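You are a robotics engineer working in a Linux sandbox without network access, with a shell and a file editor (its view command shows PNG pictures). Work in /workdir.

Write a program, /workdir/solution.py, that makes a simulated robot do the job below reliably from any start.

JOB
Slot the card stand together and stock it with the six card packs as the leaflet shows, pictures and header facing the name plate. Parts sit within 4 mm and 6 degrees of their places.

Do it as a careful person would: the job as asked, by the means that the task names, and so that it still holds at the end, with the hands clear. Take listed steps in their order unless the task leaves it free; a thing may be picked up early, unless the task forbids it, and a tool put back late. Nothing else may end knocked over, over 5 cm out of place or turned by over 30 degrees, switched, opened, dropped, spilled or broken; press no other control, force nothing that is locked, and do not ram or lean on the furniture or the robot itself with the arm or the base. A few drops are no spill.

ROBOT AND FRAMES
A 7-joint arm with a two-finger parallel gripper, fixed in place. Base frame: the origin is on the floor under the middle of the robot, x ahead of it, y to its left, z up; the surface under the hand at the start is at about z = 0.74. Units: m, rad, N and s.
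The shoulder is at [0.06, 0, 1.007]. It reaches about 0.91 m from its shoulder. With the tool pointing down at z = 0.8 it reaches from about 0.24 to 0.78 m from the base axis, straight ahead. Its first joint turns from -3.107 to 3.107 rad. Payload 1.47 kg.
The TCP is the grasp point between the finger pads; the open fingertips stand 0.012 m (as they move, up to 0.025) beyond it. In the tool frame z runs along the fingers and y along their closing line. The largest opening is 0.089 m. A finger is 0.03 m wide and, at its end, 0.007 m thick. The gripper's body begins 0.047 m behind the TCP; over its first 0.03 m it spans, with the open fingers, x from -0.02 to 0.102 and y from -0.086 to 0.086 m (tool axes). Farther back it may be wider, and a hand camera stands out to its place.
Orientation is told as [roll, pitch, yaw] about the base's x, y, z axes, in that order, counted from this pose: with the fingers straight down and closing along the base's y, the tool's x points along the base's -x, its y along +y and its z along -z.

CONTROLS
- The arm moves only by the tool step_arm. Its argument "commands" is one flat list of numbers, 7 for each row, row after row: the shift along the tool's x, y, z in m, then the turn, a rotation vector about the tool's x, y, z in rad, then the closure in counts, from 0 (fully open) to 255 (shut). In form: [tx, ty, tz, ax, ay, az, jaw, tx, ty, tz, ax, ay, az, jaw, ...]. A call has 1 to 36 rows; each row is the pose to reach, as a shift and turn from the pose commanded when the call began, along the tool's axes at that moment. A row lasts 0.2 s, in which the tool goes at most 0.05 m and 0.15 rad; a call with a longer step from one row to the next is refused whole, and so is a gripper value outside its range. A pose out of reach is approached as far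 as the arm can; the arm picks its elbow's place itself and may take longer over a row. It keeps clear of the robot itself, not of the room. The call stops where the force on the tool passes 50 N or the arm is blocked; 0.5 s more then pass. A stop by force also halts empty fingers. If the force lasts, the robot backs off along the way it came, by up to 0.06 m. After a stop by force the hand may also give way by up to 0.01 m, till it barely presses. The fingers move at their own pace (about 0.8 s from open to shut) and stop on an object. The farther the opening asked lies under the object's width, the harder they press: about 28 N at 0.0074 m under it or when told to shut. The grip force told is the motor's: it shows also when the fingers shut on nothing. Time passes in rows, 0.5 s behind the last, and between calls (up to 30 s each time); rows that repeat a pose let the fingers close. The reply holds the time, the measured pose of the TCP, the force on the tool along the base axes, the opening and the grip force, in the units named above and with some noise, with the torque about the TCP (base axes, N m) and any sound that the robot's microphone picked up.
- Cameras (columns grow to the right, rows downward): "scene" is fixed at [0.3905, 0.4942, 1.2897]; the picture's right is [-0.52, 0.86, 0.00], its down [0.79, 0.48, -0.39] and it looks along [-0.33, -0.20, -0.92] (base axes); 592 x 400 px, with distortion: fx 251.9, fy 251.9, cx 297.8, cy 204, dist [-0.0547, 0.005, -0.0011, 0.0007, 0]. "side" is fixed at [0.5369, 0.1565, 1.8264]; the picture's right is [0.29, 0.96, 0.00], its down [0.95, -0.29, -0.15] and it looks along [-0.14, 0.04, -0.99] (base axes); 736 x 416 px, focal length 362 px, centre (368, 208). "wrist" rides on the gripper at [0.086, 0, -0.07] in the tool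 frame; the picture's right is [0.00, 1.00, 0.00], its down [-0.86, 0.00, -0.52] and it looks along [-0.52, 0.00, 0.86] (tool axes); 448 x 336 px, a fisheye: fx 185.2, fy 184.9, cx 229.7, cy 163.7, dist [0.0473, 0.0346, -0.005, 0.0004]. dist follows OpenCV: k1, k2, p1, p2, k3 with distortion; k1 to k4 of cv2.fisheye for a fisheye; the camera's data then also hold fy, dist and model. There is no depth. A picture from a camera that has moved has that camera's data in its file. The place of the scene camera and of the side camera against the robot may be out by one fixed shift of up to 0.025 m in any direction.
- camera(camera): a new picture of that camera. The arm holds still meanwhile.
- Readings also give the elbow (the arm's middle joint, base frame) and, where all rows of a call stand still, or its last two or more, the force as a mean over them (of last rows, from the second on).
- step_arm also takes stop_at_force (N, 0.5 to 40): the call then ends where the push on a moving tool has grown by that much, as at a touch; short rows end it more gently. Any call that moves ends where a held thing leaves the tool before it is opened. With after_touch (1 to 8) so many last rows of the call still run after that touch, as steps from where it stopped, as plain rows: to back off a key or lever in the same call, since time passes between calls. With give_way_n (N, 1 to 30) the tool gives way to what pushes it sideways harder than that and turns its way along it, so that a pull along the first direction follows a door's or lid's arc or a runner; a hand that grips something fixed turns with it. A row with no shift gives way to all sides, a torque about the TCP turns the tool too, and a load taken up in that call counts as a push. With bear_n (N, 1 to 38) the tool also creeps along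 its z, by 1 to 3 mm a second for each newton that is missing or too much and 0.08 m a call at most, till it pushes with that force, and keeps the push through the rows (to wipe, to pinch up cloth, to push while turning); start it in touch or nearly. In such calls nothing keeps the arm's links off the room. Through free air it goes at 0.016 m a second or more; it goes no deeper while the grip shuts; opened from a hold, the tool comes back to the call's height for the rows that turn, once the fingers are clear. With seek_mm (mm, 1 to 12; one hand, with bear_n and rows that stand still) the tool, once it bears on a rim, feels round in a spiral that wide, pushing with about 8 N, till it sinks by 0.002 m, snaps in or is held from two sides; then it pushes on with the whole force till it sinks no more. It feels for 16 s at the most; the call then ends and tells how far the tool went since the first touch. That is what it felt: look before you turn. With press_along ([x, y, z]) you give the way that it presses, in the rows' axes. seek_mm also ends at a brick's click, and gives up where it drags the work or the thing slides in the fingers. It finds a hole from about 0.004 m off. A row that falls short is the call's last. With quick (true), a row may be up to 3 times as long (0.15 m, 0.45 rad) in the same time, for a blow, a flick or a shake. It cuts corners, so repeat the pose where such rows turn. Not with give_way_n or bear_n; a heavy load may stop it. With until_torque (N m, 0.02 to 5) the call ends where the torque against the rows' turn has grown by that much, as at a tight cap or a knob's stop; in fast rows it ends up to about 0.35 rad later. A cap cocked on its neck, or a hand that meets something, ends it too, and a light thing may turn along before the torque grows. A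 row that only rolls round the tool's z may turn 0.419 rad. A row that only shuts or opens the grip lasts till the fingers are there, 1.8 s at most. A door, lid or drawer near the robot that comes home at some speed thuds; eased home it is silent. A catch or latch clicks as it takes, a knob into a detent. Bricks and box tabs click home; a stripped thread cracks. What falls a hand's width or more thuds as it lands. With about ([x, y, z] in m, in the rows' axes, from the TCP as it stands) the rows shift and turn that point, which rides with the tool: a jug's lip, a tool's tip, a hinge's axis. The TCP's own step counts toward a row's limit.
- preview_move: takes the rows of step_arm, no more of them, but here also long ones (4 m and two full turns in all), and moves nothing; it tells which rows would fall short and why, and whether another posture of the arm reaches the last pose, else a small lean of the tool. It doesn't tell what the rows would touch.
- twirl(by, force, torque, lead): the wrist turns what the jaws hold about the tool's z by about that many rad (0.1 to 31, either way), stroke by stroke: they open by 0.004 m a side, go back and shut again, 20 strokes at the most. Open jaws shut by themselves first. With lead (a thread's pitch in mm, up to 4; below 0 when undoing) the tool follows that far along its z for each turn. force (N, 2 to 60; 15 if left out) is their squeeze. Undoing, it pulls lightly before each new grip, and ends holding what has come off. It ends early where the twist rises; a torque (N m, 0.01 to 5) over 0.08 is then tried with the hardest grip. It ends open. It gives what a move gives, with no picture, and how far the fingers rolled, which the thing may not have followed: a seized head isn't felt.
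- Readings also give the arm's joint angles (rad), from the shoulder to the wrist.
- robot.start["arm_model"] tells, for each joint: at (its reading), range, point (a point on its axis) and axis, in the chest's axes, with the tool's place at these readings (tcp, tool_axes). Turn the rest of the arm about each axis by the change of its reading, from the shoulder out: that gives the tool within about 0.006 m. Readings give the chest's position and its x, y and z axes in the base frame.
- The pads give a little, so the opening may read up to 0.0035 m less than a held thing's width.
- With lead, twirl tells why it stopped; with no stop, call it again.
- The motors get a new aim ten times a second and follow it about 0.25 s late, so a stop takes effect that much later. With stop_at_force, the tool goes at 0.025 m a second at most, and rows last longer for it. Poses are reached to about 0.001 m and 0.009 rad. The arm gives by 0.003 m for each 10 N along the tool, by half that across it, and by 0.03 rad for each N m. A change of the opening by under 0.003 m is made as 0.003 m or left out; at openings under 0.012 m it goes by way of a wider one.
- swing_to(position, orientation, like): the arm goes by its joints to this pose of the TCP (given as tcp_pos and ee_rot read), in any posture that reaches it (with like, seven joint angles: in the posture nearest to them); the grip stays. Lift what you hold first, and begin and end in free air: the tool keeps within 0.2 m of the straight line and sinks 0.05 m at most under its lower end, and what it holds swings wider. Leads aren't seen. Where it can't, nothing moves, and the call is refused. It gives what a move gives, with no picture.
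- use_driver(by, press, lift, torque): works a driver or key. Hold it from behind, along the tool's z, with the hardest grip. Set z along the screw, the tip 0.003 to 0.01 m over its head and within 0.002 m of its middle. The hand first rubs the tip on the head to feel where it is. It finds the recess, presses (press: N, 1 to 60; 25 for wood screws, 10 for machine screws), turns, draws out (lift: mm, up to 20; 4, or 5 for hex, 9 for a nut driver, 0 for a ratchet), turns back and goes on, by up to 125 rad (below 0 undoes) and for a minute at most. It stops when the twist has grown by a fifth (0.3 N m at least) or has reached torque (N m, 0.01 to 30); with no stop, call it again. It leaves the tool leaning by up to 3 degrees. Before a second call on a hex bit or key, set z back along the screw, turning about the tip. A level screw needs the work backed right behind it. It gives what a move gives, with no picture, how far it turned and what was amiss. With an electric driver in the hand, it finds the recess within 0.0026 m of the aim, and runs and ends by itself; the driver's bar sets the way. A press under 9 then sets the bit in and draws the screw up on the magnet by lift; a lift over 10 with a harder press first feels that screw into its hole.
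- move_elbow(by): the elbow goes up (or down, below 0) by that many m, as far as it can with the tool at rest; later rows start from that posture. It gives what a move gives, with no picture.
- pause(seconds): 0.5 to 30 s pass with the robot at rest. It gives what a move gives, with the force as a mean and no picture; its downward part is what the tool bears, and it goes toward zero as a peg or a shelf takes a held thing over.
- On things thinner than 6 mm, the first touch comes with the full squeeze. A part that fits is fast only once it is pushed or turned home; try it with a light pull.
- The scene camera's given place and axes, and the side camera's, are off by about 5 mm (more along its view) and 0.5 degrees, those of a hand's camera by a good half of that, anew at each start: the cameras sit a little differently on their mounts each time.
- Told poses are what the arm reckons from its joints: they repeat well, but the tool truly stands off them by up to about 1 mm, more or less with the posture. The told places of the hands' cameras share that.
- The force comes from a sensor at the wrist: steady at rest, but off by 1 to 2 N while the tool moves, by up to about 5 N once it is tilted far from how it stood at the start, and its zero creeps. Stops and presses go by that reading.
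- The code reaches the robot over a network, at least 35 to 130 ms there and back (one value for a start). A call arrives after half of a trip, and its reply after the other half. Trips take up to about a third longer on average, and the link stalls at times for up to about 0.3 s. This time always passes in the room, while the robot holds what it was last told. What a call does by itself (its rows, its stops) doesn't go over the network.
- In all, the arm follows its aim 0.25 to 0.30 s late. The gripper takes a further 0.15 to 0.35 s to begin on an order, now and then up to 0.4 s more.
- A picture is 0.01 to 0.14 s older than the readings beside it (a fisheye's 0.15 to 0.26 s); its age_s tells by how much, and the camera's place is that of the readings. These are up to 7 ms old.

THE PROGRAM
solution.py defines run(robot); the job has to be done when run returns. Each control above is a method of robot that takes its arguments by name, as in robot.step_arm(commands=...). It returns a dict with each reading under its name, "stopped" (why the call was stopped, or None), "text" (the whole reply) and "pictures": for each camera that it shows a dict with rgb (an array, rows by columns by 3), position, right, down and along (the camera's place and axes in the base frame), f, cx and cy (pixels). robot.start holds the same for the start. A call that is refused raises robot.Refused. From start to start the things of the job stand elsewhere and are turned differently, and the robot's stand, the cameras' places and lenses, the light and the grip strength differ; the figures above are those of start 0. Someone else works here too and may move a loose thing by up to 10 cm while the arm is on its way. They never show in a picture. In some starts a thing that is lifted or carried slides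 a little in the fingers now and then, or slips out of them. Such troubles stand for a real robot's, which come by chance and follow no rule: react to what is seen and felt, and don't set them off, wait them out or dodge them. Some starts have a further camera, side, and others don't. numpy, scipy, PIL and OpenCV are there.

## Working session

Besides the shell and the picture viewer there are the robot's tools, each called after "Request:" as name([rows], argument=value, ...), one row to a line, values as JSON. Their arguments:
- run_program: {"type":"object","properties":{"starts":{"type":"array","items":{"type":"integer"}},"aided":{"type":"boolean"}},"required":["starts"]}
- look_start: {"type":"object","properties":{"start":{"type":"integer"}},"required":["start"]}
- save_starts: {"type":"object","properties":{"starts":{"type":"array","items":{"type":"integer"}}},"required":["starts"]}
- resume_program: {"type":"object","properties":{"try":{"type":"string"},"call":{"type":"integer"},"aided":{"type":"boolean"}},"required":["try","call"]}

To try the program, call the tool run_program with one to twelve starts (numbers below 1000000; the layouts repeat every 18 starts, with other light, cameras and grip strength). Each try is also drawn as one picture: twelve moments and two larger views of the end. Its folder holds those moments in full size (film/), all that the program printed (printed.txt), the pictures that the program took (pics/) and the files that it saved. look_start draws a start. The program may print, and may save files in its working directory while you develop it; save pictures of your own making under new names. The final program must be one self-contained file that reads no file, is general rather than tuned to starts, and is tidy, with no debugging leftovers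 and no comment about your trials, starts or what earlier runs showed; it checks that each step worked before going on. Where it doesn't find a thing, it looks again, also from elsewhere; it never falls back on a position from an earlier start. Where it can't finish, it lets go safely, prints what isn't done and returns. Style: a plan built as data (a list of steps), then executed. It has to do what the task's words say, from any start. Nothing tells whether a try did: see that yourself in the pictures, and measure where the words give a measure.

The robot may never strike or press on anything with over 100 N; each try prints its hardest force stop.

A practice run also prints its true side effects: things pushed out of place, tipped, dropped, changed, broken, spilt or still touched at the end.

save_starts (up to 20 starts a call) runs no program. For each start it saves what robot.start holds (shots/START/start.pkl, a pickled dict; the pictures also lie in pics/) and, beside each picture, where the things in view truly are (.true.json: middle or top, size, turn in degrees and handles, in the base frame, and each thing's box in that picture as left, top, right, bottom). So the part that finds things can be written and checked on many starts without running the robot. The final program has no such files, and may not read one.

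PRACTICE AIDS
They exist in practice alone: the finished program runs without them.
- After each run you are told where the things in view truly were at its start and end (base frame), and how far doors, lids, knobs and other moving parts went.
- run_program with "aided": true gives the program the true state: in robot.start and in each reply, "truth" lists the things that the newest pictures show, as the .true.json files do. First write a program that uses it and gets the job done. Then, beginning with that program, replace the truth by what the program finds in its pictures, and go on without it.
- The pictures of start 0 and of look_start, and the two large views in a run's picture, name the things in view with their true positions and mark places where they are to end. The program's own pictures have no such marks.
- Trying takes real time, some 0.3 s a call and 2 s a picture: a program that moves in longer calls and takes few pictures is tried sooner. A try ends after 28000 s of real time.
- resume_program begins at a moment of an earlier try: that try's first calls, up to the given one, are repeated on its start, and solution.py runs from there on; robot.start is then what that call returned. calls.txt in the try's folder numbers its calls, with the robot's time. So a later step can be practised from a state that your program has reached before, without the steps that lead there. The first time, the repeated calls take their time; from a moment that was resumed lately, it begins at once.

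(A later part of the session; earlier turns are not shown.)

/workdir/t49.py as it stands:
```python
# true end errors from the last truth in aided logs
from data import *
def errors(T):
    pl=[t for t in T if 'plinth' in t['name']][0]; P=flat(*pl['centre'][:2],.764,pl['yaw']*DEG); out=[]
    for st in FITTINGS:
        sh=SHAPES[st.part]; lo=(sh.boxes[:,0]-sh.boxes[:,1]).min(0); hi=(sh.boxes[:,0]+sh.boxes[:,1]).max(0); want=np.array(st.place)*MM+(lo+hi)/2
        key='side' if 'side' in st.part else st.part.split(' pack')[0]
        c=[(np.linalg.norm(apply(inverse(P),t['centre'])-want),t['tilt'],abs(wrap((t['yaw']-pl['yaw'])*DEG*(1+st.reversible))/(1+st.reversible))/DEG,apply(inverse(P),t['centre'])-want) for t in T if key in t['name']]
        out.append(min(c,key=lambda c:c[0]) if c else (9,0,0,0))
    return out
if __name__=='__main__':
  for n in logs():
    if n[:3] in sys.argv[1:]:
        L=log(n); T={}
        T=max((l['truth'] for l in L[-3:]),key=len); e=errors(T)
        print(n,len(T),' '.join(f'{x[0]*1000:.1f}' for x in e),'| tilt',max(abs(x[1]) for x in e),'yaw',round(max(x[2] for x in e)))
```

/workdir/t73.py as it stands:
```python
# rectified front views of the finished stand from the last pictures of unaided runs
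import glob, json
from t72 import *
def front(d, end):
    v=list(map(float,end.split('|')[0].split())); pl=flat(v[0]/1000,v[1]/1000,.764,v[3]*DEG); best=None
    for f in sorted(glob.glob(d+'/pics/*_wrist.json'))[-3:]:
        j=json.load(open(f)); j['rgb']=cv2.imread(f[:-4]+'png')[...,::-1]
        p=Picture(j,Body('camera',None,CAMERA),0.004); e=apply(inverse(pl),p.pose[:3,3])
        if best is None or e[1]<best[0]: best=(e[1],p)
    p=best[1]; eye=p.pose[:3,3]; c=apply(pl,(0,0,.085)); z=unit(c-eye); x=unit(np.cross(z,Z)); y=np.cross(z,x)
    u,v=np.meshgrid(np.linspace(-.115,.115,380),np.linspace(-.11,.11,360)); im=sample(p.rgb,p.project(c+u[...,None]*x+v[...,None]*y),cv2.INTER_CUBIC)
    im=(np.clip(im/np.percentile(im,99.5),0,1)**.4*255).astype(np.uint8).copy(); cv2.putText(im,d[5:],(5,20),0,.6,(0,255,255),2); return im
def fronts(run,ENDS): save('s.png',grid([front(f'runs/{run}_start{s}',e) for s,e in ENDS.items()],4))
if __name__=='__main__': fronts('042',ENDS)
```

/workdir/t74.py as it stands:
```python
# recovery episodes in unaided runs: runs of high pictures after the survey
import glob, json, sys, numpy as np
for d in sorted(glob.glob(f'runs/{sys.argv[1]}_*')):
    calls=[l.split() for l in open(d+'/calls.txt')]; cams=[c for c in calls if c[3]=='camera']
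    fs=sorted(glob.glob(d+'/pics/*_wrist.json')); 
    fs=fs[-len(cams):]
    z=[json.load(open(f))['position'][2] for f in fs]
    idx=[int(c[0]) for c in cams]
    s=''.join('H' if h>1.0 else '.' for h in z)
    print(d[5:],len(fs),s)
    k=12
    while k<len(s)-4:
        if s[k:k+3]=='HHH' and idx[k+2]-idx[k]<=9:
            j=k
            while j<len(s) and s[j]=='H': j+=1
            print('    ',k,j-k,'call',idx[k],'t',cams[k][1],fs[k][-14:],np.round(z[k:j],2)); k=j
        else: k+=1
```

Request:
resume_program(try="042_start114", call=158, aided=true)

```text
start 114: the program ran to its end; ended at 308 s after 0 calls; force stops 0; side effects: none; picture: runs/043_start114/film.png
truly, at the start (base frame, m): stand plinth middle [0.391, 0.175, 0.755], turned 149.0 degrees; stepped side middle [0.287, 0.416, 0.824], turned -135.0 degrees; stepped side middle [0.331, 0.46, 0.824], turned -135.0 degrees; low rail middle [0.191, 0.32, 0.771], turned -45.0 degrees; tall rail middle [0.222, 0.351, 0.788], turned -45.0 degrees; tall rail middle [0.254, 0.383, 0.788], turned -45.0 degrees; header panel middle [0.368, 0.496, 0.814], turned -45.0 degrees; divided shelf middle [0.685, 0.107, 0.772], turned -45.0 degrees; strawberry card pack middle [0.604, 0.064, 0.784], turned -114.0 degrees; strawberry card pack middle [0.598, -0.092, 0.784], turned 120.0 degrees; divided shelf middle [0.731, 0.153, 0.772], turned -45.0 degrees; sunflower card pack middle [0.747, -0.021, 0.784], turned 48.0 degrees; sunflower card pack middle [0.674, 0.001, 0.784], turned 131.0 degrees; divided shelf middle [0.551, 0.326, 0.772], turned -45.0 degrees; rose card pack middle [0.798, 0.154, 0.784], turned 126.0 degrees; rose card pack middle [0.542, 0.0, 0.784], turned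 -63.0 degrees
truly, at the end (base frame, m): stand plinth middle [0.391, 0.175, 0.755], turned 149.0 degrees; stepped side middle [0.461, 0.134, 0.825], turned 149.0 degrees; stepped side middle [0.322, 0.217, 0.825], turned 149.0 degrees; low rail middle [0.418, 0.221, 0.786], turned -31.0 degrees; tall rail middle [0.401, 0.191, 0.803], turned -31.0 degrees; tall rail middle [0.383, 0.161, 0.837], turned -31.0 degrees; header panel middle [0.364, 0.131, 0.897], turned 149.0 degrees; divided shelf middle [0.749, 0.08, 0.772], turned -45.0 degrees; strawberry card pack middle [0.604, 0.064, 0.784], turned -114.0 degrees; strawberry card pack middle [0.598, -0.092, 0.784], turned 120.0 degrees; divided shelf middle [0.731, 0.153, 0.772], turned -45.0 degrees; sunflower card pack middle [0.747, -0.021, 0.784], turned 48.0 degrees; sunflower card pack middle [0.674, 0.001, 0.784], turned 131.0 degrees; divided shelf middle [0.551, 0.326, 0.772], turned -45.0 degrees; rose card pack middle [0.798, 0.154, 0.784], turned 126.0 degrees; rose card pack middle [0.542, 0.0, 0.784], turned -63.0 degrees
{'t': 308.3, 'tcp_pos': [0.6788, 0.1002, 0.8146], 'ft_force': [-0.4, -0.9, -0.1], 'width': 0.0, 'grip_force': 20.8, 'stopped': None}
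t: 308.3
tcp_pos: [0.6788, 0.1002, 0.8146]
ee_rot: [-0.003, -0.264, 0.777]
ft_force: [-0.4, -0.9, -0.1]
mean force: [-0.47, -0.75, -0.02]
wrist_torque: [0.13, -0.06, 0.02]
width: 0.0
grip_force: 20.8
joint angles: [0.049, 0.576, 0.087, 1.777, 0.199, 0.588, 2.33]
elbow: [0.2631, 0.0151, 1.224]
joints allow a turn about the tool's z of: [1.047, -6.109]
chest position: [0.0002, 0.0001, 1.007]
chest axes: [[1.0, 0.0, 0.0], [0.0, 1.0, 0.0], [0.0, 0.0, 1.0]]
```

```bash
cd /workdir && cat solution.py && cmp final_v2.py runs/042_start119/solution.py && echo "final_v2 is the tried file"
```

```text
def run(robot):
    print({k: robot.start.get(k) for k in ("t", "tcp_pos", "ft_force", "width", "grip_force", "stopped")})
    print(robot.start["text"][:600])
final_v2 is the tried file
```

Request:
resume_program(try="042_start117", call=33, aided=true)

```text
start 117: the program ran to its end; ended at 94 s after 0 calls; force stops 0; side effects: none; picture: runs/044_start117/film.png
truly, at the start (base frame, m): stand plinth middle [0.486, 0.257, 0.755], turned 54.0 degrees; stepped side middle [0.307, 0.453, 0.824], turned -131.0 degrees; stepped side middle [0.348, 0.5, 0.824], turned -131.0 degrees; low rail middle [0.218, 0.35, 0.771], turned -41.0 degrees; tall rail middle [0.248, 0.384, 0.788], turned -41.0 degrees; tall rail middle [0.277, 0.418, 0.788], turned -41.0 degrees; header panel middle [0.382, 0.539, 0.814], turned -41.0 degrees; divided shelf middle [0.727, 0.174, 0.772], turned -41.0 degrees; strawberry card pack middle [0.593, 0.111, 0.784], turned -38.0 degrees; strawberry card pack middle [0.676, 0.002, 0.784], turned 20.0 degrees; divided shelf middle [0.84, 0.242, 0.772], turned 23.0 degrees; sunflower card pack middle [0.723, 0.085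, 0.784], turned -38.0 degrees; sunflower card pack middle [0.555, 0.049, 0.784], turned 62.0 degrees; divided shelf middle [0.565, 0.404, 0.772], turned -47.0 degrees; rose card pack middle [0.584, -0.031, 0.784], turned -49.0 degrees; rose card pack middle [0.771, 0.024, 0.784], turned -135.0 degrees
truly, at the end (base frame, m): stand plinth middle [0.486, 0.257, 0.755], turned 54.0 degrees; stepped side middle [0.307, 0.453, 0.824], turned -131.0 degrees; stepped side middle [0.348, 0.5, 0.824], turned -131.0 degrees; low rail middle [0.218, 0.35, 0.771], turned -41.0 degrees; tall rail middle [0.248, 0.384, 0.788], turned -41.0 degrees; tall rail middle [0.277, 0.418, 0.788], turned -41.0 degrees; header panel middle [0.382, 0.539, 0.814], turned -41.0 degrees; divided shelf middle [0.727, 0.174, 0.772], turned -41.0 degrees; strawberry card pack middle [0.593, 0.111, 0.784], turned -38.0 degrees; strawberry card pack middle [0.676, 0.002, 0.784], turned 20.0 degrees; divided shelf middle [0.899, 0.259, 0.772], turned 22.0 degrees; sunflower card pack middle [0.723, 0.085, 0.784], turned -38.0 degrees; sunflower card pack middle [0.555, 0.049, 0.784], turned 62.0 degrees; divided shelf middle [0.565, 0.404, 0.772], turned -47.0 degrees; rose card pack middle [0.584, -0.031, 0.784], turned -49.0 degrees; rose card pack middle [0.771, 0.024, 0.784], turned -135.0 degrees
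{'t': 93.6, 'tcp_pos': [0.839, 0.2341, 0.7954], 'ft_force': [0.6, 0.0, 0.2], 'width': 0.0209, 'grip_force': 0.1, 'stopped': None}
t: 93.6
tcp_pos: [0.839, 0.2341, 0.7954]
ee_rot: [0.007, 0.609, -2.745]
ft_force: [0.6, 0.0, 0.2]
mean force: [0.56, -0.12, 0.06]
wrist_torque: [-0.01, 0.09, 0.01]
width: 0.0209
grip_force: 0.1
joint angles: [0.106, 1.14, 0.288, 1.061, -0.36, 0.372, 0.052]
elbow: [0.344, 0.0458, 1.0842]
joints allow a turn about the tool's z of: [3.665, -3.316]
chest position: [0.0001, -0.0, 1.0069]
chest axes: [[1.0, 0.0, 0.0], [0.0, 1.0, 0.0], [0.0, 0.0, 1.0]]
```

Request:
resume_program(try="042_start117", call=208, aided=true)

```text
start 117: the program ran to its end; ended at 453 s after 0 calls; force stops 0; side effects: stand shelf3 is still touched; picture: runs/045_start117/film.png
truly, at the start (base frame, m): stand plinth middle [0.486, 0.257, 0.755], turned 54.0 degrees; stepped side middle [0.307, 0.453, 0.824], turned -131.0 degrees; stepped side middle [0.348, 0.5, 0.824], turned -131.0 degrees; low rail middle [0.218, 0.35, 0.771], turned -41.0 degrees; tall rail middle [0.248, 0.384, 0.788], turned -41.0 degrees; tall rail middle [0.277, 0.418, 0.788], turned -41.0 degrees; header panel middle [0.382, 0.539, 0.814], turned -41.0 degrees; divided shelf middle [0.727, 0.174, 0.772], turned -41.0 degrees; strawberry card pack middle [0.593, 0.111, 0.784], turned -38.0 degrees; strawberry card pack middle [0.676, 0.002, 0.784], turned 20.0 degrees; divided shelf middle [0.84, 0.242, 0.772], turned 23.0 degrees; sunflower card pack middle [0.723, 0.085, 0.784], turned -38.0 degrees; sunflower card pack middle [0.555, 0.049, 0.784], turned 62.0 degrees; divided shelf middle [0.565, 0.404, 0.772], turned -47.0 degrees; rose card pack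 middle [0.584, -0.031, 0.784], turned -49.0 degrees; rose card pack middle [0.771, 0.024, 0.784], turned -135.0 degrees
truly, at the end (base frame, m): stand plinth middle [0.486, 0.257, 0.755], turned 54.0 degrees; stepped side middle [0.438, 0.192, 0.825], turned 54.0 degrees; stepped side middle [0.534, 0.323, 0.825], turned 54.0 degrees; low rail middle [0.528, 0.226, 0.786], turned -126.0 degrees; tall rail middle [0.5, 0.246, 0.803], turned -126.0 degrees; tall rail middle [0.471, 0.267, 0.837], turned -126.0 degrees; header panel middle [0.443, 0.288, 0.897], turned 54.0 degrees; divided shelf middle [0.457, 0.278, 0.864], turned 54.0 degrees; strawberry card pack middle [0.593, 0.111, 0.784], turned -38.0 degrees; strawberry card pack middle [0.676, 0.002, 0.784], turned 20.0 degrees; divided shelf middle [0.485, 0.257, 0.83], turned 54.0 degrees; sunflower card pack middle [0.723, 0.085, 0.784], turned -38.0 degrees; sunflower card pack middle [0.555, 0.049, 0.784], turned 62.0 degrees; divided shelf middle [0.565, 0.404, 0.772], turned -47.0 degrees; rose card pack middle [0.584, -0.031, 0.784], turned -49.0 degrees; rose card pack middle [0.771, 0.024, 0.784], turned -135.0 degrees
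{'t': 452.8, 'tcp_pos': [0.571, 0.4085, 0.8233], 'ft_force': [1.4, -0.8, 2.8], 'width': 0.0, 'grip_force': 19.7, 'stopped': None}
t: 452.8
tcp_pos: [0.571, 0.4085, 0.8233]
ee_rot: [0.0, 0.001, -2.386]
ft_force: [1.4, -0.8, 2.8]
mean force: [0.82, -0.42, 0.66]
wrist_torque: [-0.05, 0.01, 0.0]
width: 0.0
grip_force: 19.7
joint angles: [0.569, 0.787, 0.154, 1.325, -0.126, 1.037, -0.014]
elbow: [0.261, 0.1378, 1.1772]
joints allow a turn about the tool's z of: [3.491, -3.316]
chest position: [0.0001, -0.0, 1.0069]
chest axes: [[1.0, 0.0, 0.0], [0.0, 1.0, 0.0], [0.0, 0.0, 1.0]]
```

Request:
resume_program(try="042_start119", call=153, aided=true)

```text
start 119: the program ran to its end; ended at 318 s after 0 calls; force stops 0; side effects: none; picture: runs/046_start119/film.png
truly, at the start (base frame, m): stand plinth middle [0.493, 0.207, 0.755], turned -138.0 degrees; stepped side middle [0.371, 0.399, 0.824], turned -134.0 degrees; stepped side middle [0.414, 0.443, 0.824], turned -134.0 degrees; low rail middle [0.276, 0.301, 0.771], turned -44.0 degrees; tall rail middle [0.307, 0.333, 0.788], turned -44.0 degrees; tall rail middle [0.339, 0.365, 0.788], turned -44.0 degrees; header panel middle [0.45, 0.48, 0.814], turned -44.0 degrees; divided shelf middle [0.797, 0.093, 0.772], turned 125.0 degrees; strawberry card pack middle [0.636, 0.04, 0.784], turned -41.0 degrees; strawberry card pack middle [0.634, -0.113, 0.784], turned -38.0 degrees; divided shelf middle [0.801, 0.178, 0.772], turned 140.0 degrees; sunflower card pack middle [0.771, 0.023, 0.784], turned -41.0 degrees; sunflower card pack middle [0.591, -0.006, 0.784], turned -48.0 degrees; divided shelf middle [0.663, 0.293, 0.772], turned 132.0 degrees; rose card pack middle [0.699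, 0.075, 0.784], turned -112.0 degrees; rose card pack middle [0.813, -0.064, 0.784], turned -65.0 degrees
truly, at the end (base frame, m): stand plinth middle [0.493, 0.207, 0.755], turned -138.0 degrees; stepped side middle [0.553, 0.261, 0.825], turned -139.0 degrees; stepped side middle [0.432, 0.153, 0.825], turned -139.0 degrees; low rail middle [0.458, 0.246, 0.786], turned -139.0 degrees; tall rail middle [0.481, 0.22, 0.803], turned -139.0 degrees; tall rail middle [0.504, 0.194, 0.837], turned 41.0 degrees; header panel middle [0.527, 0.167, 0.897], turned -138.0 degrees; divided shelf middle [0.516, 0.18, 0.864], turned 41.0 degrees; strawberry card pack middle [0.636, 0.04, 0.784], turned -41.0 degrees; strawberry card pack middle [0.634, -0.113, 0.784], turned -38.0 degrees; divided shelf middle [0.846, 0.095, 0.772], turned 140.0 degrees; sunflower card pack middle [0.771, 0.023, 0.784], turned -41.0 degrees; sunflower card pack middle [0.591, -0.006, 0.784], turned -48.0 degrees; divided shelf middle [0.663, 0.293, 0.772], turned 132.0 degrees; rose card pack middle [0.699, 0.075, 0.784], turned -112.0 degrees; rose card pack middle [0.813, -0.064, 0.784], turned -65.0 degrees
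{'t': 318.1, 'tcp_pos': [0.791, 0.1647, 0.8167], 'ft_force': [-0.1, -0.2, 0.0], 'width': 0.0, 'grip_force': 23.2, 'stopped': None}
t: 318.1
tcp_pos: [0.791, 0.1647, 0.8167]
ee_rot: [-0.002, -0.265, 0.876]
ft_force: [-0.1, -0.2, 0.0]
mean force: [-0.25, -0.25, 0.14]
wrist_torque: [0.04, -0.03, 0.0]
width: 0.0
grip_force: 23.2
joint angles: [0.243, 1.051, -0.129, 0.934, 0.337, 0.974, 2.292]
elbow: [0.334, 0.0611, 1.1068]
joints allow a turn about the tool's z of: [0.873, -5.76]
chest position: [0.0, -0.0, 1.007]
chest axes: [[1.0, 0.0, 0.0], [0.0, 1.0, 0.0], [0.0, 0.0, 1.0]]
```

```bash
cd /workdir && cp final_v2.py solution.py && cmp solution.py runs/042_start119/solution.py && echo "restored: identical to the file tried on 110-119"
```

```text
restored: identical to the file tried on 110-119
```

Request:
run_program(starts=[120,121,122,123,124,125,126,127,128,129])

```text
start 120: the program ran to its end; ended at 675 s after 340 calls; force stops 0; side effects: none; picture: runs/047_start120/film.png
truly, at the start (base frame, m): stand plinth middle [0.371, 0.22, 0.755], turned 84.0 degrees; stepped side middle [0.231, 0.446, 0.824], turned -135.0 degrees; stepped side middle [0.275, 0.489, 0.824], turned -135.0 degrees; low rail middle [0.134, 0.349, 0.771], turned -45.0 degrees; tall rail middle [0.166, 0.381, 0.788], turned -45.0 degrees; tall rail middle [0.198, 0.413, 0.788], turned -45.0 degrees; header panel middle [0.312, 0.526, 0.814], turned -45.0 degrees; divided shelf middle [0.628, 0.136, 0.772], turned -45.0 degrees; strawberry card pack middle [0.49, 0.083, 0.784], turned -42.0 degrees; strawberry card pack middle [0.534, -0.075, 0.784], turned -149.0 degrees; divided shelf middle [0.717, 0.053, 0.772], turned 47.0 degrees; sunflower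 card pack middle [0.769, 0.197, 0.784], turned -129.0 degrees; sunflower card pack middle [0.606, 0.06, 0.784], turned -64.0 degrees; divided shelf middle [0.495, 0.355, 0.772], turned -45.0 degrees; rose card pack middle [0.636, 0.215, 0.784], turned 142.0 degrees; rose card pack middle [0.699, 0.137, 0.784], turned -28.0 degrees
truly, at the end (base frame, m): stand plinth middle [0.371, 0.22, 0.755], turned 84.0 degrees; stepped side middle [0.363, 0.14, 0.825], turned 84.0 degrees; stepped side middle [0.379, 0.301, 0.825], turned 84.0 degrees; low rail middle [0.423, 0.215, 0.786], turned 84.0 degrees; tall rail middle [0.388, 0.218, 0.803], turned -96.0 degrees; tall rail middle [0.354, 0.222, 0.837], turned -96.0 degrees; header panel middle [0.319, 0.225, 0.897], turned 84.0 degrees; divided shelf middle [0.406, 0.217, 0.796], turned 84.0 degrees; strawberry card pack middle [0.403, 0.174, 0.813], turned 84.0 degrees; strawberry card pack middle [0.411, 0.26, 0.813], turned 84.0 degrees; divided shelf middle [0.337, 0.225, 0.864], turned -96.0 degrees; sunflower card pack middle [0.376, 0.264, 0.847], turned 84.0 degrees; sunflower card pack middle [0.366, 0.177, 0.847], turned 85.0 degrees; divided shelf middle [0.371, 0.221, 0.83], turned -96.0 degrees; rose card pack middle [0.332, 0.181, 0.881], turned 84.0 degrees; rose card pack middle [0.341, 0.267, 0.881], turned 84.0 degrees
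The stand is built and stocked.

start 121: the program ran to its end; ended at 809 s after 433 calls; force stops 0; side effects: none; picture: runs/047_start121/film.png
truly, at the start (base frame, m): stand plinth middle [0.464, 0.346, 0.755], turned 153.0 degrees; stepped side middle [0.301, 0.538, 0.824], turned -132.0 degrees; stepped side middle [0.342, 0.584, 0.824], turned -132.0 degrees; low rail middle [0.209, 0.437, 0.771], turned -42.0 degrees; tall rail middle [0.239, 0.47, 0.788], turned -42.0 degrees; tall rail middle [0.269, 0.504, 0.788], turned -42.0 degrees; header panel middle [0.377, 0.622, 0.814], turned -42.0 degrees; divided shelf middle [0.714, 0.25, 0.772], turned -42.0 degrees; strawberry card pack middle [0.625, 0.194, 0.784], turned -128.0 degrees; strawberry card pack middle [0.554, 0.066, 0.784], turned -50.0 degrees; divided shelf middle [0.758, 0.298, 0.772], turned -42.0 degrees; sunflower card pack middle [0.856, 0.28, 0.784], turned -32.0 degrees; sunflower card pack middle [0.535, 0.142, 0.784], turned -46.0 degrees; divided shelf middle [0.595, 0.446, 0.772], turned 118.0 degrees; rose card pack middle [0.718, 0.168, 0.784], turned -76.0 degrees; rose card pack middle [0.678, 0.014, 0.784], turned -143.0 degrees
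truly, at the end (base frame, m): stand plinth middle [0.464, 0.346, 0.755], turned 153.0 degrees; stepped side middle [0.536, 0.309, 0.825], turned 153.0 degrees; stepped side middle [0.391, 0.382, 0.825], turned 153.0 degrees; low rail middle [0.487, 0.393, 0.786], turned -27.0 degrees; tall rail middle [0.471, 0.361, 0.803], turned 153.0 degrees; tall rail middle [0.455, 0.33, 0.837], turned -27.0 degrees; header panel middle [0.44, 0.298, 0.897], turned 153.0 degrees; divided shelf middle [0.464, 0.345, 0.83], turned 153.0 degrees; strawberry card pack middle [0.441, 0.398, 0.813], turned 153.0 degrees; strawberry card pack middle [0.519, 0.359, 0.813], turned 153.0 degrees; divided shelf middle [0.448, 0.314, 0.864], turned 153.0 degrees; sunflower card pack middle [0.424, 0.365, 0.847], turned 154.0 degrees; sunflower card pack middle [0.502, 0.326, 0.847], turned 153.0 degrees; divided shelf middle [0.479, 0.376, 0.796], turned 153.0 degrees; rose card pack middle [0.409, 0.334, 0.881], turned 153.0 degrees; rose card pack middle [0.486, 0.294, 0.881], turned 154.0 degrees
The stand is built and stocked.

start 122: the program ran to its end; ended at 1539 s after 597 calls; force stops 0; side effects: stand sunflower1 on the floor; picture: runs/047_start122/film.png
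truly, at the start (base frame, m): stand plinth middle [0.544, 0.152, 0.755], turned -32.0 degrees; stepped side middle [0.392, 0.38, 0.824], turned -134.0 degrees; stepped side middle [0.435, 0.425, 0.824], turned -134.0 degrees; low rail middle [0.297, 0.282, 0.771], turned -44.0 degrees; tall rail middle [0.328, 0.314, 0.788], turned -44.0 degrees; tall rail middle [0.36, 0.347, 0.788], turned -44.0 degrees; header panel middle [0.47, 0.462, 0.814], turned -44.0 degrees; divided shelf middle [0.796, 0.08, 0.772], turned -44.0 degrees; strawberry card pack middle [0.66, 0.024, 0.784], turned -41.0 degrees; strawberry card pack middle [0.698, -0.102, 0.784], turned -48.0 degrees; divided shelf middle [0.916, 0.113, 0.772], turned -32.0 degrees; sunflower card pack middle [0.657, -0.115, 0.784], turned 137.0 degrees; sunflower card pack middle [0.615, -0.023, 0.784], turned -48.0 degrees; divided shelf middle [0.658, 0.296, 0.772], turned -44.0 degrees; rose card pack middle [0.726, 0.057, 0.784], turned 97.0 degrees; rose card pack middle [0.781, -0.048, 0.784], turned -51.0 degrees
truly, at the end (base frame, m): stand plinth middle [0.544, 0.152, 0.755], turned -32.0 degrees; stepped side middle [0.476, 0.195, 0.825], turned -32.0 degrees; stepped side middle [0.613, 0.109, 0.825], turned -32.0 degrees; low rail middle [0.516, 0.108, 0.786], turned -32.0 degrees; tall rail middle [0.535, 0.137, 0.803], turned -32.0 degrees; tall rail middle [0.554, 0.167, 0.837], turned -32.0 degrees; header panel middle [0.572, 0.197, 0.897], turned -32.0 degrees; divided shelf middle [0.563, 0.182, 0.864], turned -32.0 degrees; strawberry card pack middle [0.66, 0.024, 0.784], turned -41.0 degrees; strawberry card pack middle [0.698, -0.102, 0.784], turned -48.0 degrees; divided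 shelf middle [0.545, 0.153, 0.83], turned -32.0 degrees; sunflower card pack middle [0.368, -0.119, 0.01], turned -52.0 degrees; sunflower card pack middle [0.508, 0.175, 0.847], turned -32.0 degrees; divided shelf middle [0.526, 0.123, 0.796], turned 148.0 degrees; rose card pack middle [0.526, 0.205, 0.881], turned -32.0 degrees; rose card pack middle [0.6, 0.158, 0.881], turned -32.0 degrees
Stopped at: install sunflower pack, because no sunflower pack can be taken.
Not in place: sunflower pack, strawberry pack, strawberry pack

start 123: the program ran to its end; ended at 502 s after 137 calls; force stops 0; side effects: none; picture: runs/047_start123/film.png
truly, at the start (base frame, m): stand plinth middle [0.442, 0.134, 0.755], turned 45.0 degrees; stepped side middle [0.299, 0.389, 0.824], turned -135.0 degrees; stepped side middle [0.342, 0.433, 0.824], turned -135.0 degrees; low rail middle [0.203, 0.292, 0.771], turned -45.0 degrees; tall rail middle [0.235, 0.324, 0.788], turned -45.0 degrees; tall rail middle [0.266, 0.356, 0.788], turned -45.0 degrees; header panel middle [0.379, 0.47, 0.814], turned -45.0 degrees; divided shelf middle [0.7, 0.084, 0.772], turned -45.0 degrees; strawberry card pack middle [0.563, 0.029, 0.784], turned -42.0 degrees; strawberry card pack middle [0.561, -0.082, 0.784], turned -157.0 degrees; divided shelf middle [0.834, 0.154, 0.772], turned 4.0 degrees; sunflower card pack middle [0.661, -0.077, 0.784], turned 155.0 degrees; sunflower card pack middle [0.517, -0.017, 0.784], turned -49.0 degrees; divided shelf middle [0.564, 0.302, 0.772], turned -45.0 degrees; rose card pack middle [0.621, 0.05, 0.784], turned -82.0 degrees; rose card pack middle [0.626, -0.15, 0.784], turned 103.0 degrees
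truly, at the end (base frame, m): stand plinth middle [0.442, 0.134, 0.755], turned 45.0 degrees; stepped side middle [0.385, 0.076, 0.825], turned 45.0 degrees; stepped side middle [0.365, 0.453, 0.825], turned -135.0 degrees; low rail middle [0.203, 0.291, 0.771], turned -45.0 degrees; tall rail middle [0.235, 0.324, 0.788], turned -45.0 degrees; tall rail middle [0.266, 0.356, 0.788], turned -45.0 degrees; header panel middle [0.381, 0.473, 0.814], turned -45.0 degrees; divided shelf middle [0.7, 0.084, 0.772], turned -45.0 degrees; strawberry card pack middle [0.563, 0.029, 0.784], turned -42.0 degrees; strawberry card pack middle [0.561, -0.082, 0.784], turned -157.0 degrees; divided shelf middle [0.834, 0.154, 0.772], turned 4.0 degrees; sunflower card pack middle [0.661, -0.077, 0.784], turned 155.0 degrees; sunflower card pack middle [0.517, -0.017, 0.784], turned -49.0 degrees; divided shelf middle [0.564, 0.302, 0.772], turned -45.0 degrees; rose card pack middle [0.621, 0.05, 0.784], turned -82.0 degrees; rose card pack middle [0.626, -0.15, 0.784], turned 103.0 degrees
Stopped at: install right side, because no right side can be taken.
Not in place: right side, low rail, tall rail, tall rail, header, shelf, shelf, shelf, rose pack, rose pack, sunflower pack, sunflower pack, strawberry pack, strawberry pack

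start 124: the program ran to its end; ended at 986 s after 445 calls; force stops 0; side effects: none; picture: runs/047_start124/film.png
truly, at the start (base frame, m): stand plinth middle [0.524, -0.015, 0.755], turned -90.0 degrees; stepped side middle [0.543, 0.235, 0.824], turned 180.0 degrees; stepped side middle [0.605, 0.234, 0.824], turned 180.0 degrees; low rail middle [0.406, 0.236, 0.771], turned -90.0 degrees; tall rail middle [0.451, 0.235, 0.788], turned -90.0 degrees; tall rail middle [0.496, 0.235, 0.788], turned -90.0 degrees; header panel middle [0.656, 0.234, 0.814], turned -90.0 degrees; divided shelf middle [0.614, -0.297, 0.772], turned 89.0 degrees; strawberry card pack middle [0.471, -0.237, 0.784], turned 95.0 degrees; strawberry card pack middle [0.42, -0.453, 0.75], turned -10.0 degrees; divided shelf middle [0.667, -0.266, 0.772], turned -90.0 degrees; sunflower card pack middle [0.541, -0.292, 0.784], turned -159.0 degrees; sunflower card pack middle [0.38, -0.296, 0.784], turned 103.0 degrees; divided shelf middle [0.664, -0.016, 0.772], turned -90.0 degrees; rose card pack middle [0.425, -0.257, 0.784], turned 95.0 degrees; rose card pack middle [0.551, -0.456, 0.75], turned -172.0 degrees
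truly, at the end (base frame, m): stand plinth middle [0.525, -0.015, 0.755], turned -90.0 degrees; stepped side middle [0.526, 0.066, 0.825], turned -90.0 degrees; stepped side middle [0.525, -0.096, 0.825], turned -90.0 degrees; low rail middle [0.473, -0.015, 0.786], turned -90.0 degrees; tall rail middle [0.508, -0.015, 0.803], turned 90.0 degrees; tall rail middle [0.543, -0.015, 0.837], turned 90.0 degrees; header panel middle [0.578, -0.016, 0.897], turned -90.0 degrees; divided shelf middle [0.526, -0.015, 0.83], turned -90.0 degrees; strawberry card pack middle [0.489, 0.029, 0.813], turned -90.0 degrees; strawberry card pack middle [0.49, -0.058, 0.813], turned -90.0 degrees; divided shelf middle [0.561, -0.015, 0.864], turned -90.0 degrees; sunflower card pack middle [0.525, 0.028, 0.847], turned -90.0 degrees; sunflower card pack middle [0.525, -0.059, 0.847], turned -90.0 degrees; divided shelf middle [0.491, -0.014, 0.796], turned 90.0 degrees; rose card pack middle [0.561, 0.028, 0.881], turned -90.0 degrees; rose card pack middle [0.56, -0.059, 0.881], turned -90.0 degrees
The stand is built and stocked.

start 125: the program ran to its end; ended at 732 s after 368 calls; force stops 0; side effects: none; picture: runs/047_start125/film.png
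truly, at the start (base frame, m): stand plinth middle [0.554, 0.123, 0.755], turned 143.0 degrees; stepped side middle [0.393, 0.348, 0.824], turned -133.0 degrees; stepped side middle [0.436, 0.393, 0.824], turned -133.0 degrees; low rail middle [0.3, 0.249, 0.771], turned -43.0 degrees; tall rail middle [0.331, 0.282, 0.788], turned -43.0 degrees; tall rail middle [0.361, 0.315, 0.788], turned -43.0 degrees; header panel middle [0.471, 0.431, 0.814], turned -43.0 degrees; divided shelf middle [0.801, 0.051, 0.772], turned -43.0 degrees; strawberry card pack middle [0.684, -0.015, 0.784], turned -128.0 degrees; strawberry card pack middle [0.79, -0.157, 0.784], turned -145.0 degrees; divided shelf middle [0.926, 0.04, 0.772], turned 116.0 degrees; sunflower card pack middle [0.766, -0.02, 0.784], turned -12.0 degrees; sunflower card pack middle [0.62, -0.053, 0.784], turned -47.0 degrees; divided shelf middle [0.634, 0.251, 0.772], turned 133.0 degrees; rose card pack middle [0.762, -0.117, 0.784], turned -137.0 degrees; rose card pack middle [0.68, -0.111, 0.784], turned 30.0 degrees
truly, at the end (base frame, m): stand plinth middle [0.554, 0.123, 0.755], turned 143.0 degrees; stepped side middle [0.619, 0.073, 0.825], turned 143.0 degrees; stepped side middle [0.49, 0.171, 0.825], turned 143.0 degrees; low rail middle [0.586, 0.164, 0.786], turned -37.0 degrees; tall rail middle [0.565, 0.136, 0.803], turned -37.0 degrees; tall rail middle [0.544, 0.108, 0.837], turned -37.0 degrees; header panel middle [0.523, 0.081, 0.897], turned 143.0 degrees; divided shelf middle [0.576, 0.151, 0.796], turned 143.0 degrees; strawberry card pack middle [0.541, 0.178, 0.813], turned 143.0 degrees; strawberry card pack middle [0.611, 0.125, 0.813], turned 143.0 degrees; divided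 shelf middle [0.533, 0.095, 0.864], turned -37.0 degrees; sunflower card pack middle [0.589, 0.097, 0.847], turned 143.0 degrees; sunflower card pack middle [0.52, 0.149, 0.847], turned 143.0 degrees; divided shelf middle [0.554, 0.122, 0.83], turned 143.0 degrees; rose card pack middle [0.499, 0.121, 0.881], turned 143.0 degrees; rose card pack middle [0.568, 0.069, 0.881], turned 143.0 degrees
The stand is built and stocked.

start 126: the program ran to its end; ended at 717 s after 344 calls; force stops 0; side effects: none; picture: runs/047_start126/film.png
truly, at the start (base frame, m): stand plinth middle [0.458, 0.323, 0.755], turned 149.0 degrees; stepped side middle [0.274, 0.508, 0.824], turned -135.0 degrees; stepped side middle [0.318, 0.552, 0.824], turned -135.0 degrees; low rail middle [0.178, 0.411, 0.771], turned -45.0 degrees; tall rail middle [0.21, 0.443, 0.788], turned -45.0 degrees; tall rail middle [0.241, 0.475, 0.788], turned -45.0 degrees; header panel middle [0.354, 0.589, 0.814], turned -45.0 degrees; divided shelf middle [0.675, 0.202, 0.772], turned -45.0 degrees; strawberry card pack middle [0.537, 0.148, 0.784], turned -42.0 degrees; strawberry card pack middle [0.574, 0.021, 0.784], turned -49.0 degrees; divided shelf middle [0.807, 0.273, 0.772], turned 7.0 degrees; sunflower card pack middle [0.665, 0.114, 0.784], turned -42.0 degrees; sunflower card pack middle [0.653, 0.047, 0.784], turned -71.0 degrees; divided shelf middle [0.539, 0.421, 0.772], turned -45.0 degrees; rose card pack middle [0.583, 0.195, 0.784], turned -42.0 degrees; rose card pack middle [0.581, -0.047, 0.784], turned -58.0 degrees
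truly, at the end (base frame, m): stand plinth middle [0.458, 0.323, 0.755], turned 149.0 degrees; stepped side middle [0.528, 0.281, 0.825], turned 149.0 degrees; stepped side middle [0.389, 0.364, 0.825], turned 149.0 degrees; low rail middle [0.485, 0.368, 0.786], turned 149.0 degrees; tall rail middle [0.467, 0.337, 0.803], turned -31.0 degrees; tall rail middle [0.449, 0.307, 0.837], turned -31.0 degrees; header panel middle [0.431, 0.277, 0.897], turned 149.0 degrees; divided shelf middle [0.44, 0.293, 0.864], turned 149.0 degrees; strawberry card pack middle [0.513, 0.329, 0.813], turned 149.0 degrees; strawberry card pack middle [0.439, 0.375, 0.813], turned 149.0 degrees; divided shelf middle [0.476, 0.352, 0.796], turned -31.0 degrees; sunflower card pack middle [0.496, 0.3, 0.847], turned 149.0 degrees; sunflower card pack middle [0.422, 0.346, 0.847], turned 149.0 degrees; divided shelf middle [0.457, 0.323, 0.83], turned -31.0 degrees; rose card pack middle [0.403, 0.315, 0.881], turned 149.0 degrees; rose card pack middle [0.477, 0.269, 0.881], turned 149.0 degrees
The stand is built and stocked.

start 127: the program ran to its end; ended at 693 s after 337 calls; force stops 0; side effects: none; picture: runs/047_start127/film.png
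truly, at the start (base frame, m): stand plinth middle [0.249, 0.343, 0.755], turned -141.0 degrees; stepped side middle [0.088, 0.597, 0.824], turned -131.0 degrees; stepped side middle [0.129, 0.644, 0.824], turned -131.0 degrees; low rail middle [-0.002, 0.494, 0.771], turned -41.0 degrees; tall rail middle [0.027, 0.528, 0.788], turned -41.0 degrees; tall rail middle [0.057, 0.562, 0.788], turned -41.0 degrees; header panel middle [0.162, 0.682, 0.814], turned -41.0 degrees; divided shelf middle [0.514, 0.302, 0.772], turned -38.0 degrees; strawberry card pack middle [0.371, 0.253, 0.784], turned -38.0 degrees; strawberry card pack middle [0.448, 0.076, 0.784], turned 82.0 degrees; divided shelf middle [0.588, 0.32, 0.772], turned -46.0 degrees; sunflower card pack middle [0.474, 0.241, 0.784], turned -125.0 degrees; sunflower card pack middle [0.34, 0.178, 0.784], turned -13.0 degrees; divided shelf middle [0.349, 0.566, 0.772], turned -40.0 degrees; rose card pack middle [0.536, 0.172, 0.784], turned 120.0 degrees; rose card pack middle [0.612, 0.392, 0.784], turned 148.0 degrees
truly, at the end (base frame, m): stand plinth middle [0.25, 0.343, 0.755], turned -141.0 degrees; stepped side middle [0.313, 0.394, 0.825], turned -141.0 degrees; stepped side middle [0.187, 0.292, 0.825], turned -141.0 degrees; low rail middle [0.216, 0.383, 0.786], turned 39.0 degrees; tall rail middle [0.239, 0.356, 0.803], turned -141.0 degrees; tall rail middle [0.261, 0.329, 0.837], turned -141.0 degrees; header panel middle [0.283, 0.302, 0.897], turned -141.0 degrees; divided shelf middle [0.272, 0.315, 0.864], turned 39.0 degrees; strawberry card pack middle [0.196, 0.342, 0.813], turned -141.0 degrees; strawberry card pack middle [0.261, 0.397, 0.813], turned -141.0 degrees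; divided shelf middle [0.25, 0.342, 0.83], turned 39.0 degrees; sunflower card pack middle [0.217, 0.315, 0.847], turned -141.0 degrees; sunflower card pack middle [0.285, 0.369, 0.847], turned -141.0 degrees; divided shelf middle [0.229, 0.37, 0.796], turned -141.0 degrees; rose card pack middle [0.306, 0.343, 0.881], turned -141.0 degrees; rose card pack middle [0.239, 0.288, 0.881], turned -141.0 degrees
The stand is built and stocked.

start 128: the program ran to its end; ended at 928 s after 400 calls; force stops 0; side effects: none; picture: runs/047_start128/film.png
truly, at the start (base frame, m): stand plinth middle [0.53, 0.276, 0.755], turned -45.0 degrees; stepped side middle [0.365, 0.464, 0.824], turned -135.0 degrees; stepped side middle [0.409, 0.508, 0.824], turned -135.0 degrees; low rail middle [0.269, 0.368, 0.771], turned -45.0 degrees; tall rail middle [0.301, 0.4, 0.788], turned -45.0 degrees; tall rail middle [0.332, 0.431, 0.788], turned -45.0 degrees; header panel middle [0.445, 0.544, 0.814], turned -45.0 degrees; divided shelf middle [0.764, 0.156, 0.772], turned -45.0 degrees; strawberry card pack middle [0.758, -0.031, 0.784], turned 110.0 degrees; strawberry card pack middle [0.731, -0.146, 0.75], turned -157.0 degrees; divided shelf middle [0.802, 0.035, 0.772], turned 145.0 degrees; sunflower card pack middle [0.887, 0.194, 0.784], turned -26.0 degrees; sunflower card pack middle [0.632, -0.038, 0.784], turned -79.0 degrees; divided shelf middle [0.629, 0.375, 0.772], turned -45.0 degrees; rose card pack middle [0.672, 0.148, 0.784], turned -42.0 degrees; rose card pack middle [0.692, 0.035, 0.784], turned 120.0 degrees
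truly, at the end (base frame, m): stand plinth middle [0.53, 0.276, 0.755], turned -45.0 degrees; stepped side middle [0.474, 0.333, 0.825], turned -45.0 degrees; stepped side middle [0.588, 0.219, 0.825], turned -45.0 degrees; low rail middle [0.493, 0.239, 0.786], turned 135.0 degrees; tall rail middle [0.519, 0.264, 0.803], turned 135.0 degrees; tall rail middle [0.543, 0.289, 0.837], turned 135.0 degrees; header panel middle [0.568, 0.313, 0.897], turned -45.0 degrees; divided shelf middle [0.556, 0.301, 0.864], turned -45.0 degrees; strawberry card pack middle [0.535, 0.219, 0.813], turned -45.0 degrees; strawberry card pack middle [0.474, 0.281, 0.813], turned -45.0 degrees; divided shelf middle [0.531, 0.277, 0.83], turned 135.0 degrees; sunflower card pack middle [0.499, 0.306, 0.847], turned -45.0 degrees; sunflower card pack middle [0.562, 0.245, 0.847], turned -45.0 degrees; divided shelf middle [0.507, 0.252, 0.796], turned 135.0 degrees; rose card pack middle [0.525, 0.332, 0.881], turned -45.0 degrees; rose card pack middle [0.586, 0.27, 0.881], turned -45.0 degrees
The stand is built and stocked.

start 129: the program ran to its end; ended at 666 s after 318 calls; force stops 0; side effects: none; picture: runs/047_start129/film.png
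truly, at the start (base frame, m): stand plinth middle [0.46, 0.205, 0.755], turned -45.0 degrees; stepped side middle [0.295, 0.393, 0.824], turned -135.0 degrees; stepped side middle [0.338, 0.437, 0.824], turned -135.0 degrees; low rail middle [0.198, 0.297, 0.771], turned -45.0 degrees; tall rail middle [0.23, 0.329, 0.788], turned -45.0 degrees; tall rail middle [0.262, 0.361, 0.788], turned -45.0 degrees; header panel middle [0.375, 0.474, 0.814], turned -45.0 degrees; divided shelf middle [0.693, 0.085, 0.772], turned -45.0 degrees; strawberry card pack middle [0.555, 0.032, 0.784], turned -42.0 degrees; strawberry card pack middle [0.631, 0.012, 0.784], turned -53.0 degrees; divided shelf middle [0.803, 0.147, 0.772], turned -142.0 degrees; sunflower card pack middle [0.783, -0.002, 0.784], turned 73.0 degrees; sunflower card pack middle [0.681, -0.029, 0.784], turned -131.0 degrees; divided shelf middle [0.62, 0.226, 0.772], turned 136.0 degrees; rose card pack middle [0.485, -0.048, 0.784], turned -49.0 degrees; rose card pack middle [0.718, -0.082, 0.784], turned -145.0 degrees
truly, at the end (base frame, m): stand plinth middle [0.46, 0.205, 0.755], turned -45.0 degrees; stepped side middle [0.403, 0.263, 0.825], turned -45.0 degrees; stepped side middle [0.517, 0.148, 0.825], turned -45.0 degrees; low rail middle [0.423, 0.169, 0.786], turned 135.0 degrees; tall rail middle [0.448, 0.193, 0.803], turned 135.0 degrees; tall rail middle [0.473, 0.218, 0.837], turned -45.0 degrees; header panel middle [0.497, 0.243, 0.897], turned -45.0 degrees; divided shelf middle [0.485, 0.231, 0.864], turned -45.0 degrees; strawberry card pack middle [0.404, 0.211, 0.813], turned -45.0 degrees; strawberry card pack middle [0.466, 0.15, 0.813], turned -45.0 degrees; divided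 shelf middle [0.436, 0.182, 0.796], turned -45.0 degrees; sunflower card pack middle [0.492, 0.175, 0.847], turned -45.0 degrees; sunflower card pack middle [0.43, 0.237, 0.847], turned -45.0 degrees; divided shelf middle [0.46, 0.207, 0.83], turned -45.0 degrees; rose card pack middle [0.454, 0.261, 0.881], turned -45.0 degrees; rose card pack middle [0.516, 0.2, 0.881], turned -45.0 degrees
The stand is built and stocked.
```

```bash
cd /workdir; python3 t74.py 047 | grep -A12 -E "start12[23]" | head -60
```

```text
047_start122 210 HHHHHHHHHHH......................H...HH..HHH..H..............HHH..HHH..HHH..HHHHHHHHHHHHHHHHHHHHHHHHHHHHHHHHHHHHHHHHHHHHHHHHHHHHHHHHHHHHHHHHHHHHHHHHHHHHHHHHHHHHHHHHHHHHHHHHHHHHHHHHHHHHHHHHHHHHHHHHHHHHHHHHHHHHHH
     41 3 call 145 t 318.9 173_wrist.json [1.02 1.02 1.02]
     61 3 call 223 t 474.6 258_wrist.json [1.06 1.06 1.04]
     66 3 call 241 t 506.5 277_wrist.json [1.04 1.04 1.02]
     71 3 call 260 t 536.9 297_wrist.json [1.03 1.03 1.01]
     76 134 call 279 t 574.6 317_wrist.json [1.03 1.05 1.05 1.05 1.05 1.05 1.05 1.05 1.11 1.09 1.09 1.08 1.11 1.11
 1.11 1.09 1.09 1.09 1.11 1.11 1.05 1.05 1.05 1.05 1.05 1.05 1.05 1.11
 1.08 1.09 1.09 1.11 1.1  1.11 1.09 1.08 1.09 1.11 1.11 1.05 1.05 1.05
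 1.05 1.05 1.05 1.04 1.11 1.09 1.08 1.09 1.1  1.11 1.11 1.09 1.08 1.08
 1.11 1.11 1.05 1.05 1.05 1.05 1.05 1.05 1.05 1.11 1.09 1.09 1.09 1.11
 1.11 1.11 1.09 1.09 1.09 1.11 1.11 1.05 1.04 1.05 1.05 1.05 1.05 1.05
 1.11 1.09 1.09 1.09 1.11 1.11 1.11 1.09 1.09 1.09 1.11 1.11 1.05 1.05
 1.05 1.05 1.05 1.05 1.05 1.11 1.09 1.09 1.09 1.11 1.11 1.11 1.09 1.09
--
047_start123 42 HHHHHHHHHHH......HHHHHHHHHHHHHHHHHHHHHHHHH
     17 25 call 58 t 142.2 073_wrist.json [1.05 1.05 1.05 1.05 1.05 1.05 1.05 1.05 1.05 1.05 1.05 1.05 1.05 1.05
 1.05 1.05 1.05 1.05 1.05 1.05 1.05 1.05 1.05 1.05 1.05]
047_start124 115 HHHHHHHHHHH...................H...HH..H....H....HHH...............HHH..HHH..HHH..HHH..HHH.......................HHH
     48 3 call 179 t 366.6 212_wrist.json [1.05 1.05 1.05]
     66 3 call 249 t 543.4 289_wrist.json [1.05 1.05 1.03]
     71 3 call 271 t 589.3 312_wrist.json [1.06 1.06 1.04]
     76 3 call 295 t 631.9 337_wrist.json [1.05 1.05 1.05]
     81 3 call 312 t 670.6 355_wrist.json [1.01 1.02 1.  ]
     86 3 call 333 t 712.6 377_wrist.json [1.03 1.03 1.01]
047_start125 97 HHHHHHHHHHH...........................H...HH..H....H.........HHH..HHH..HHH.......HHH.......HH.HHH
     61 3 call 240 t 476.0 276_wrist.json [1.05 1.05 1.03]
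     66 3 call 258 t 511.7 295_wrist.json [1.06 1.06 1.04]
```

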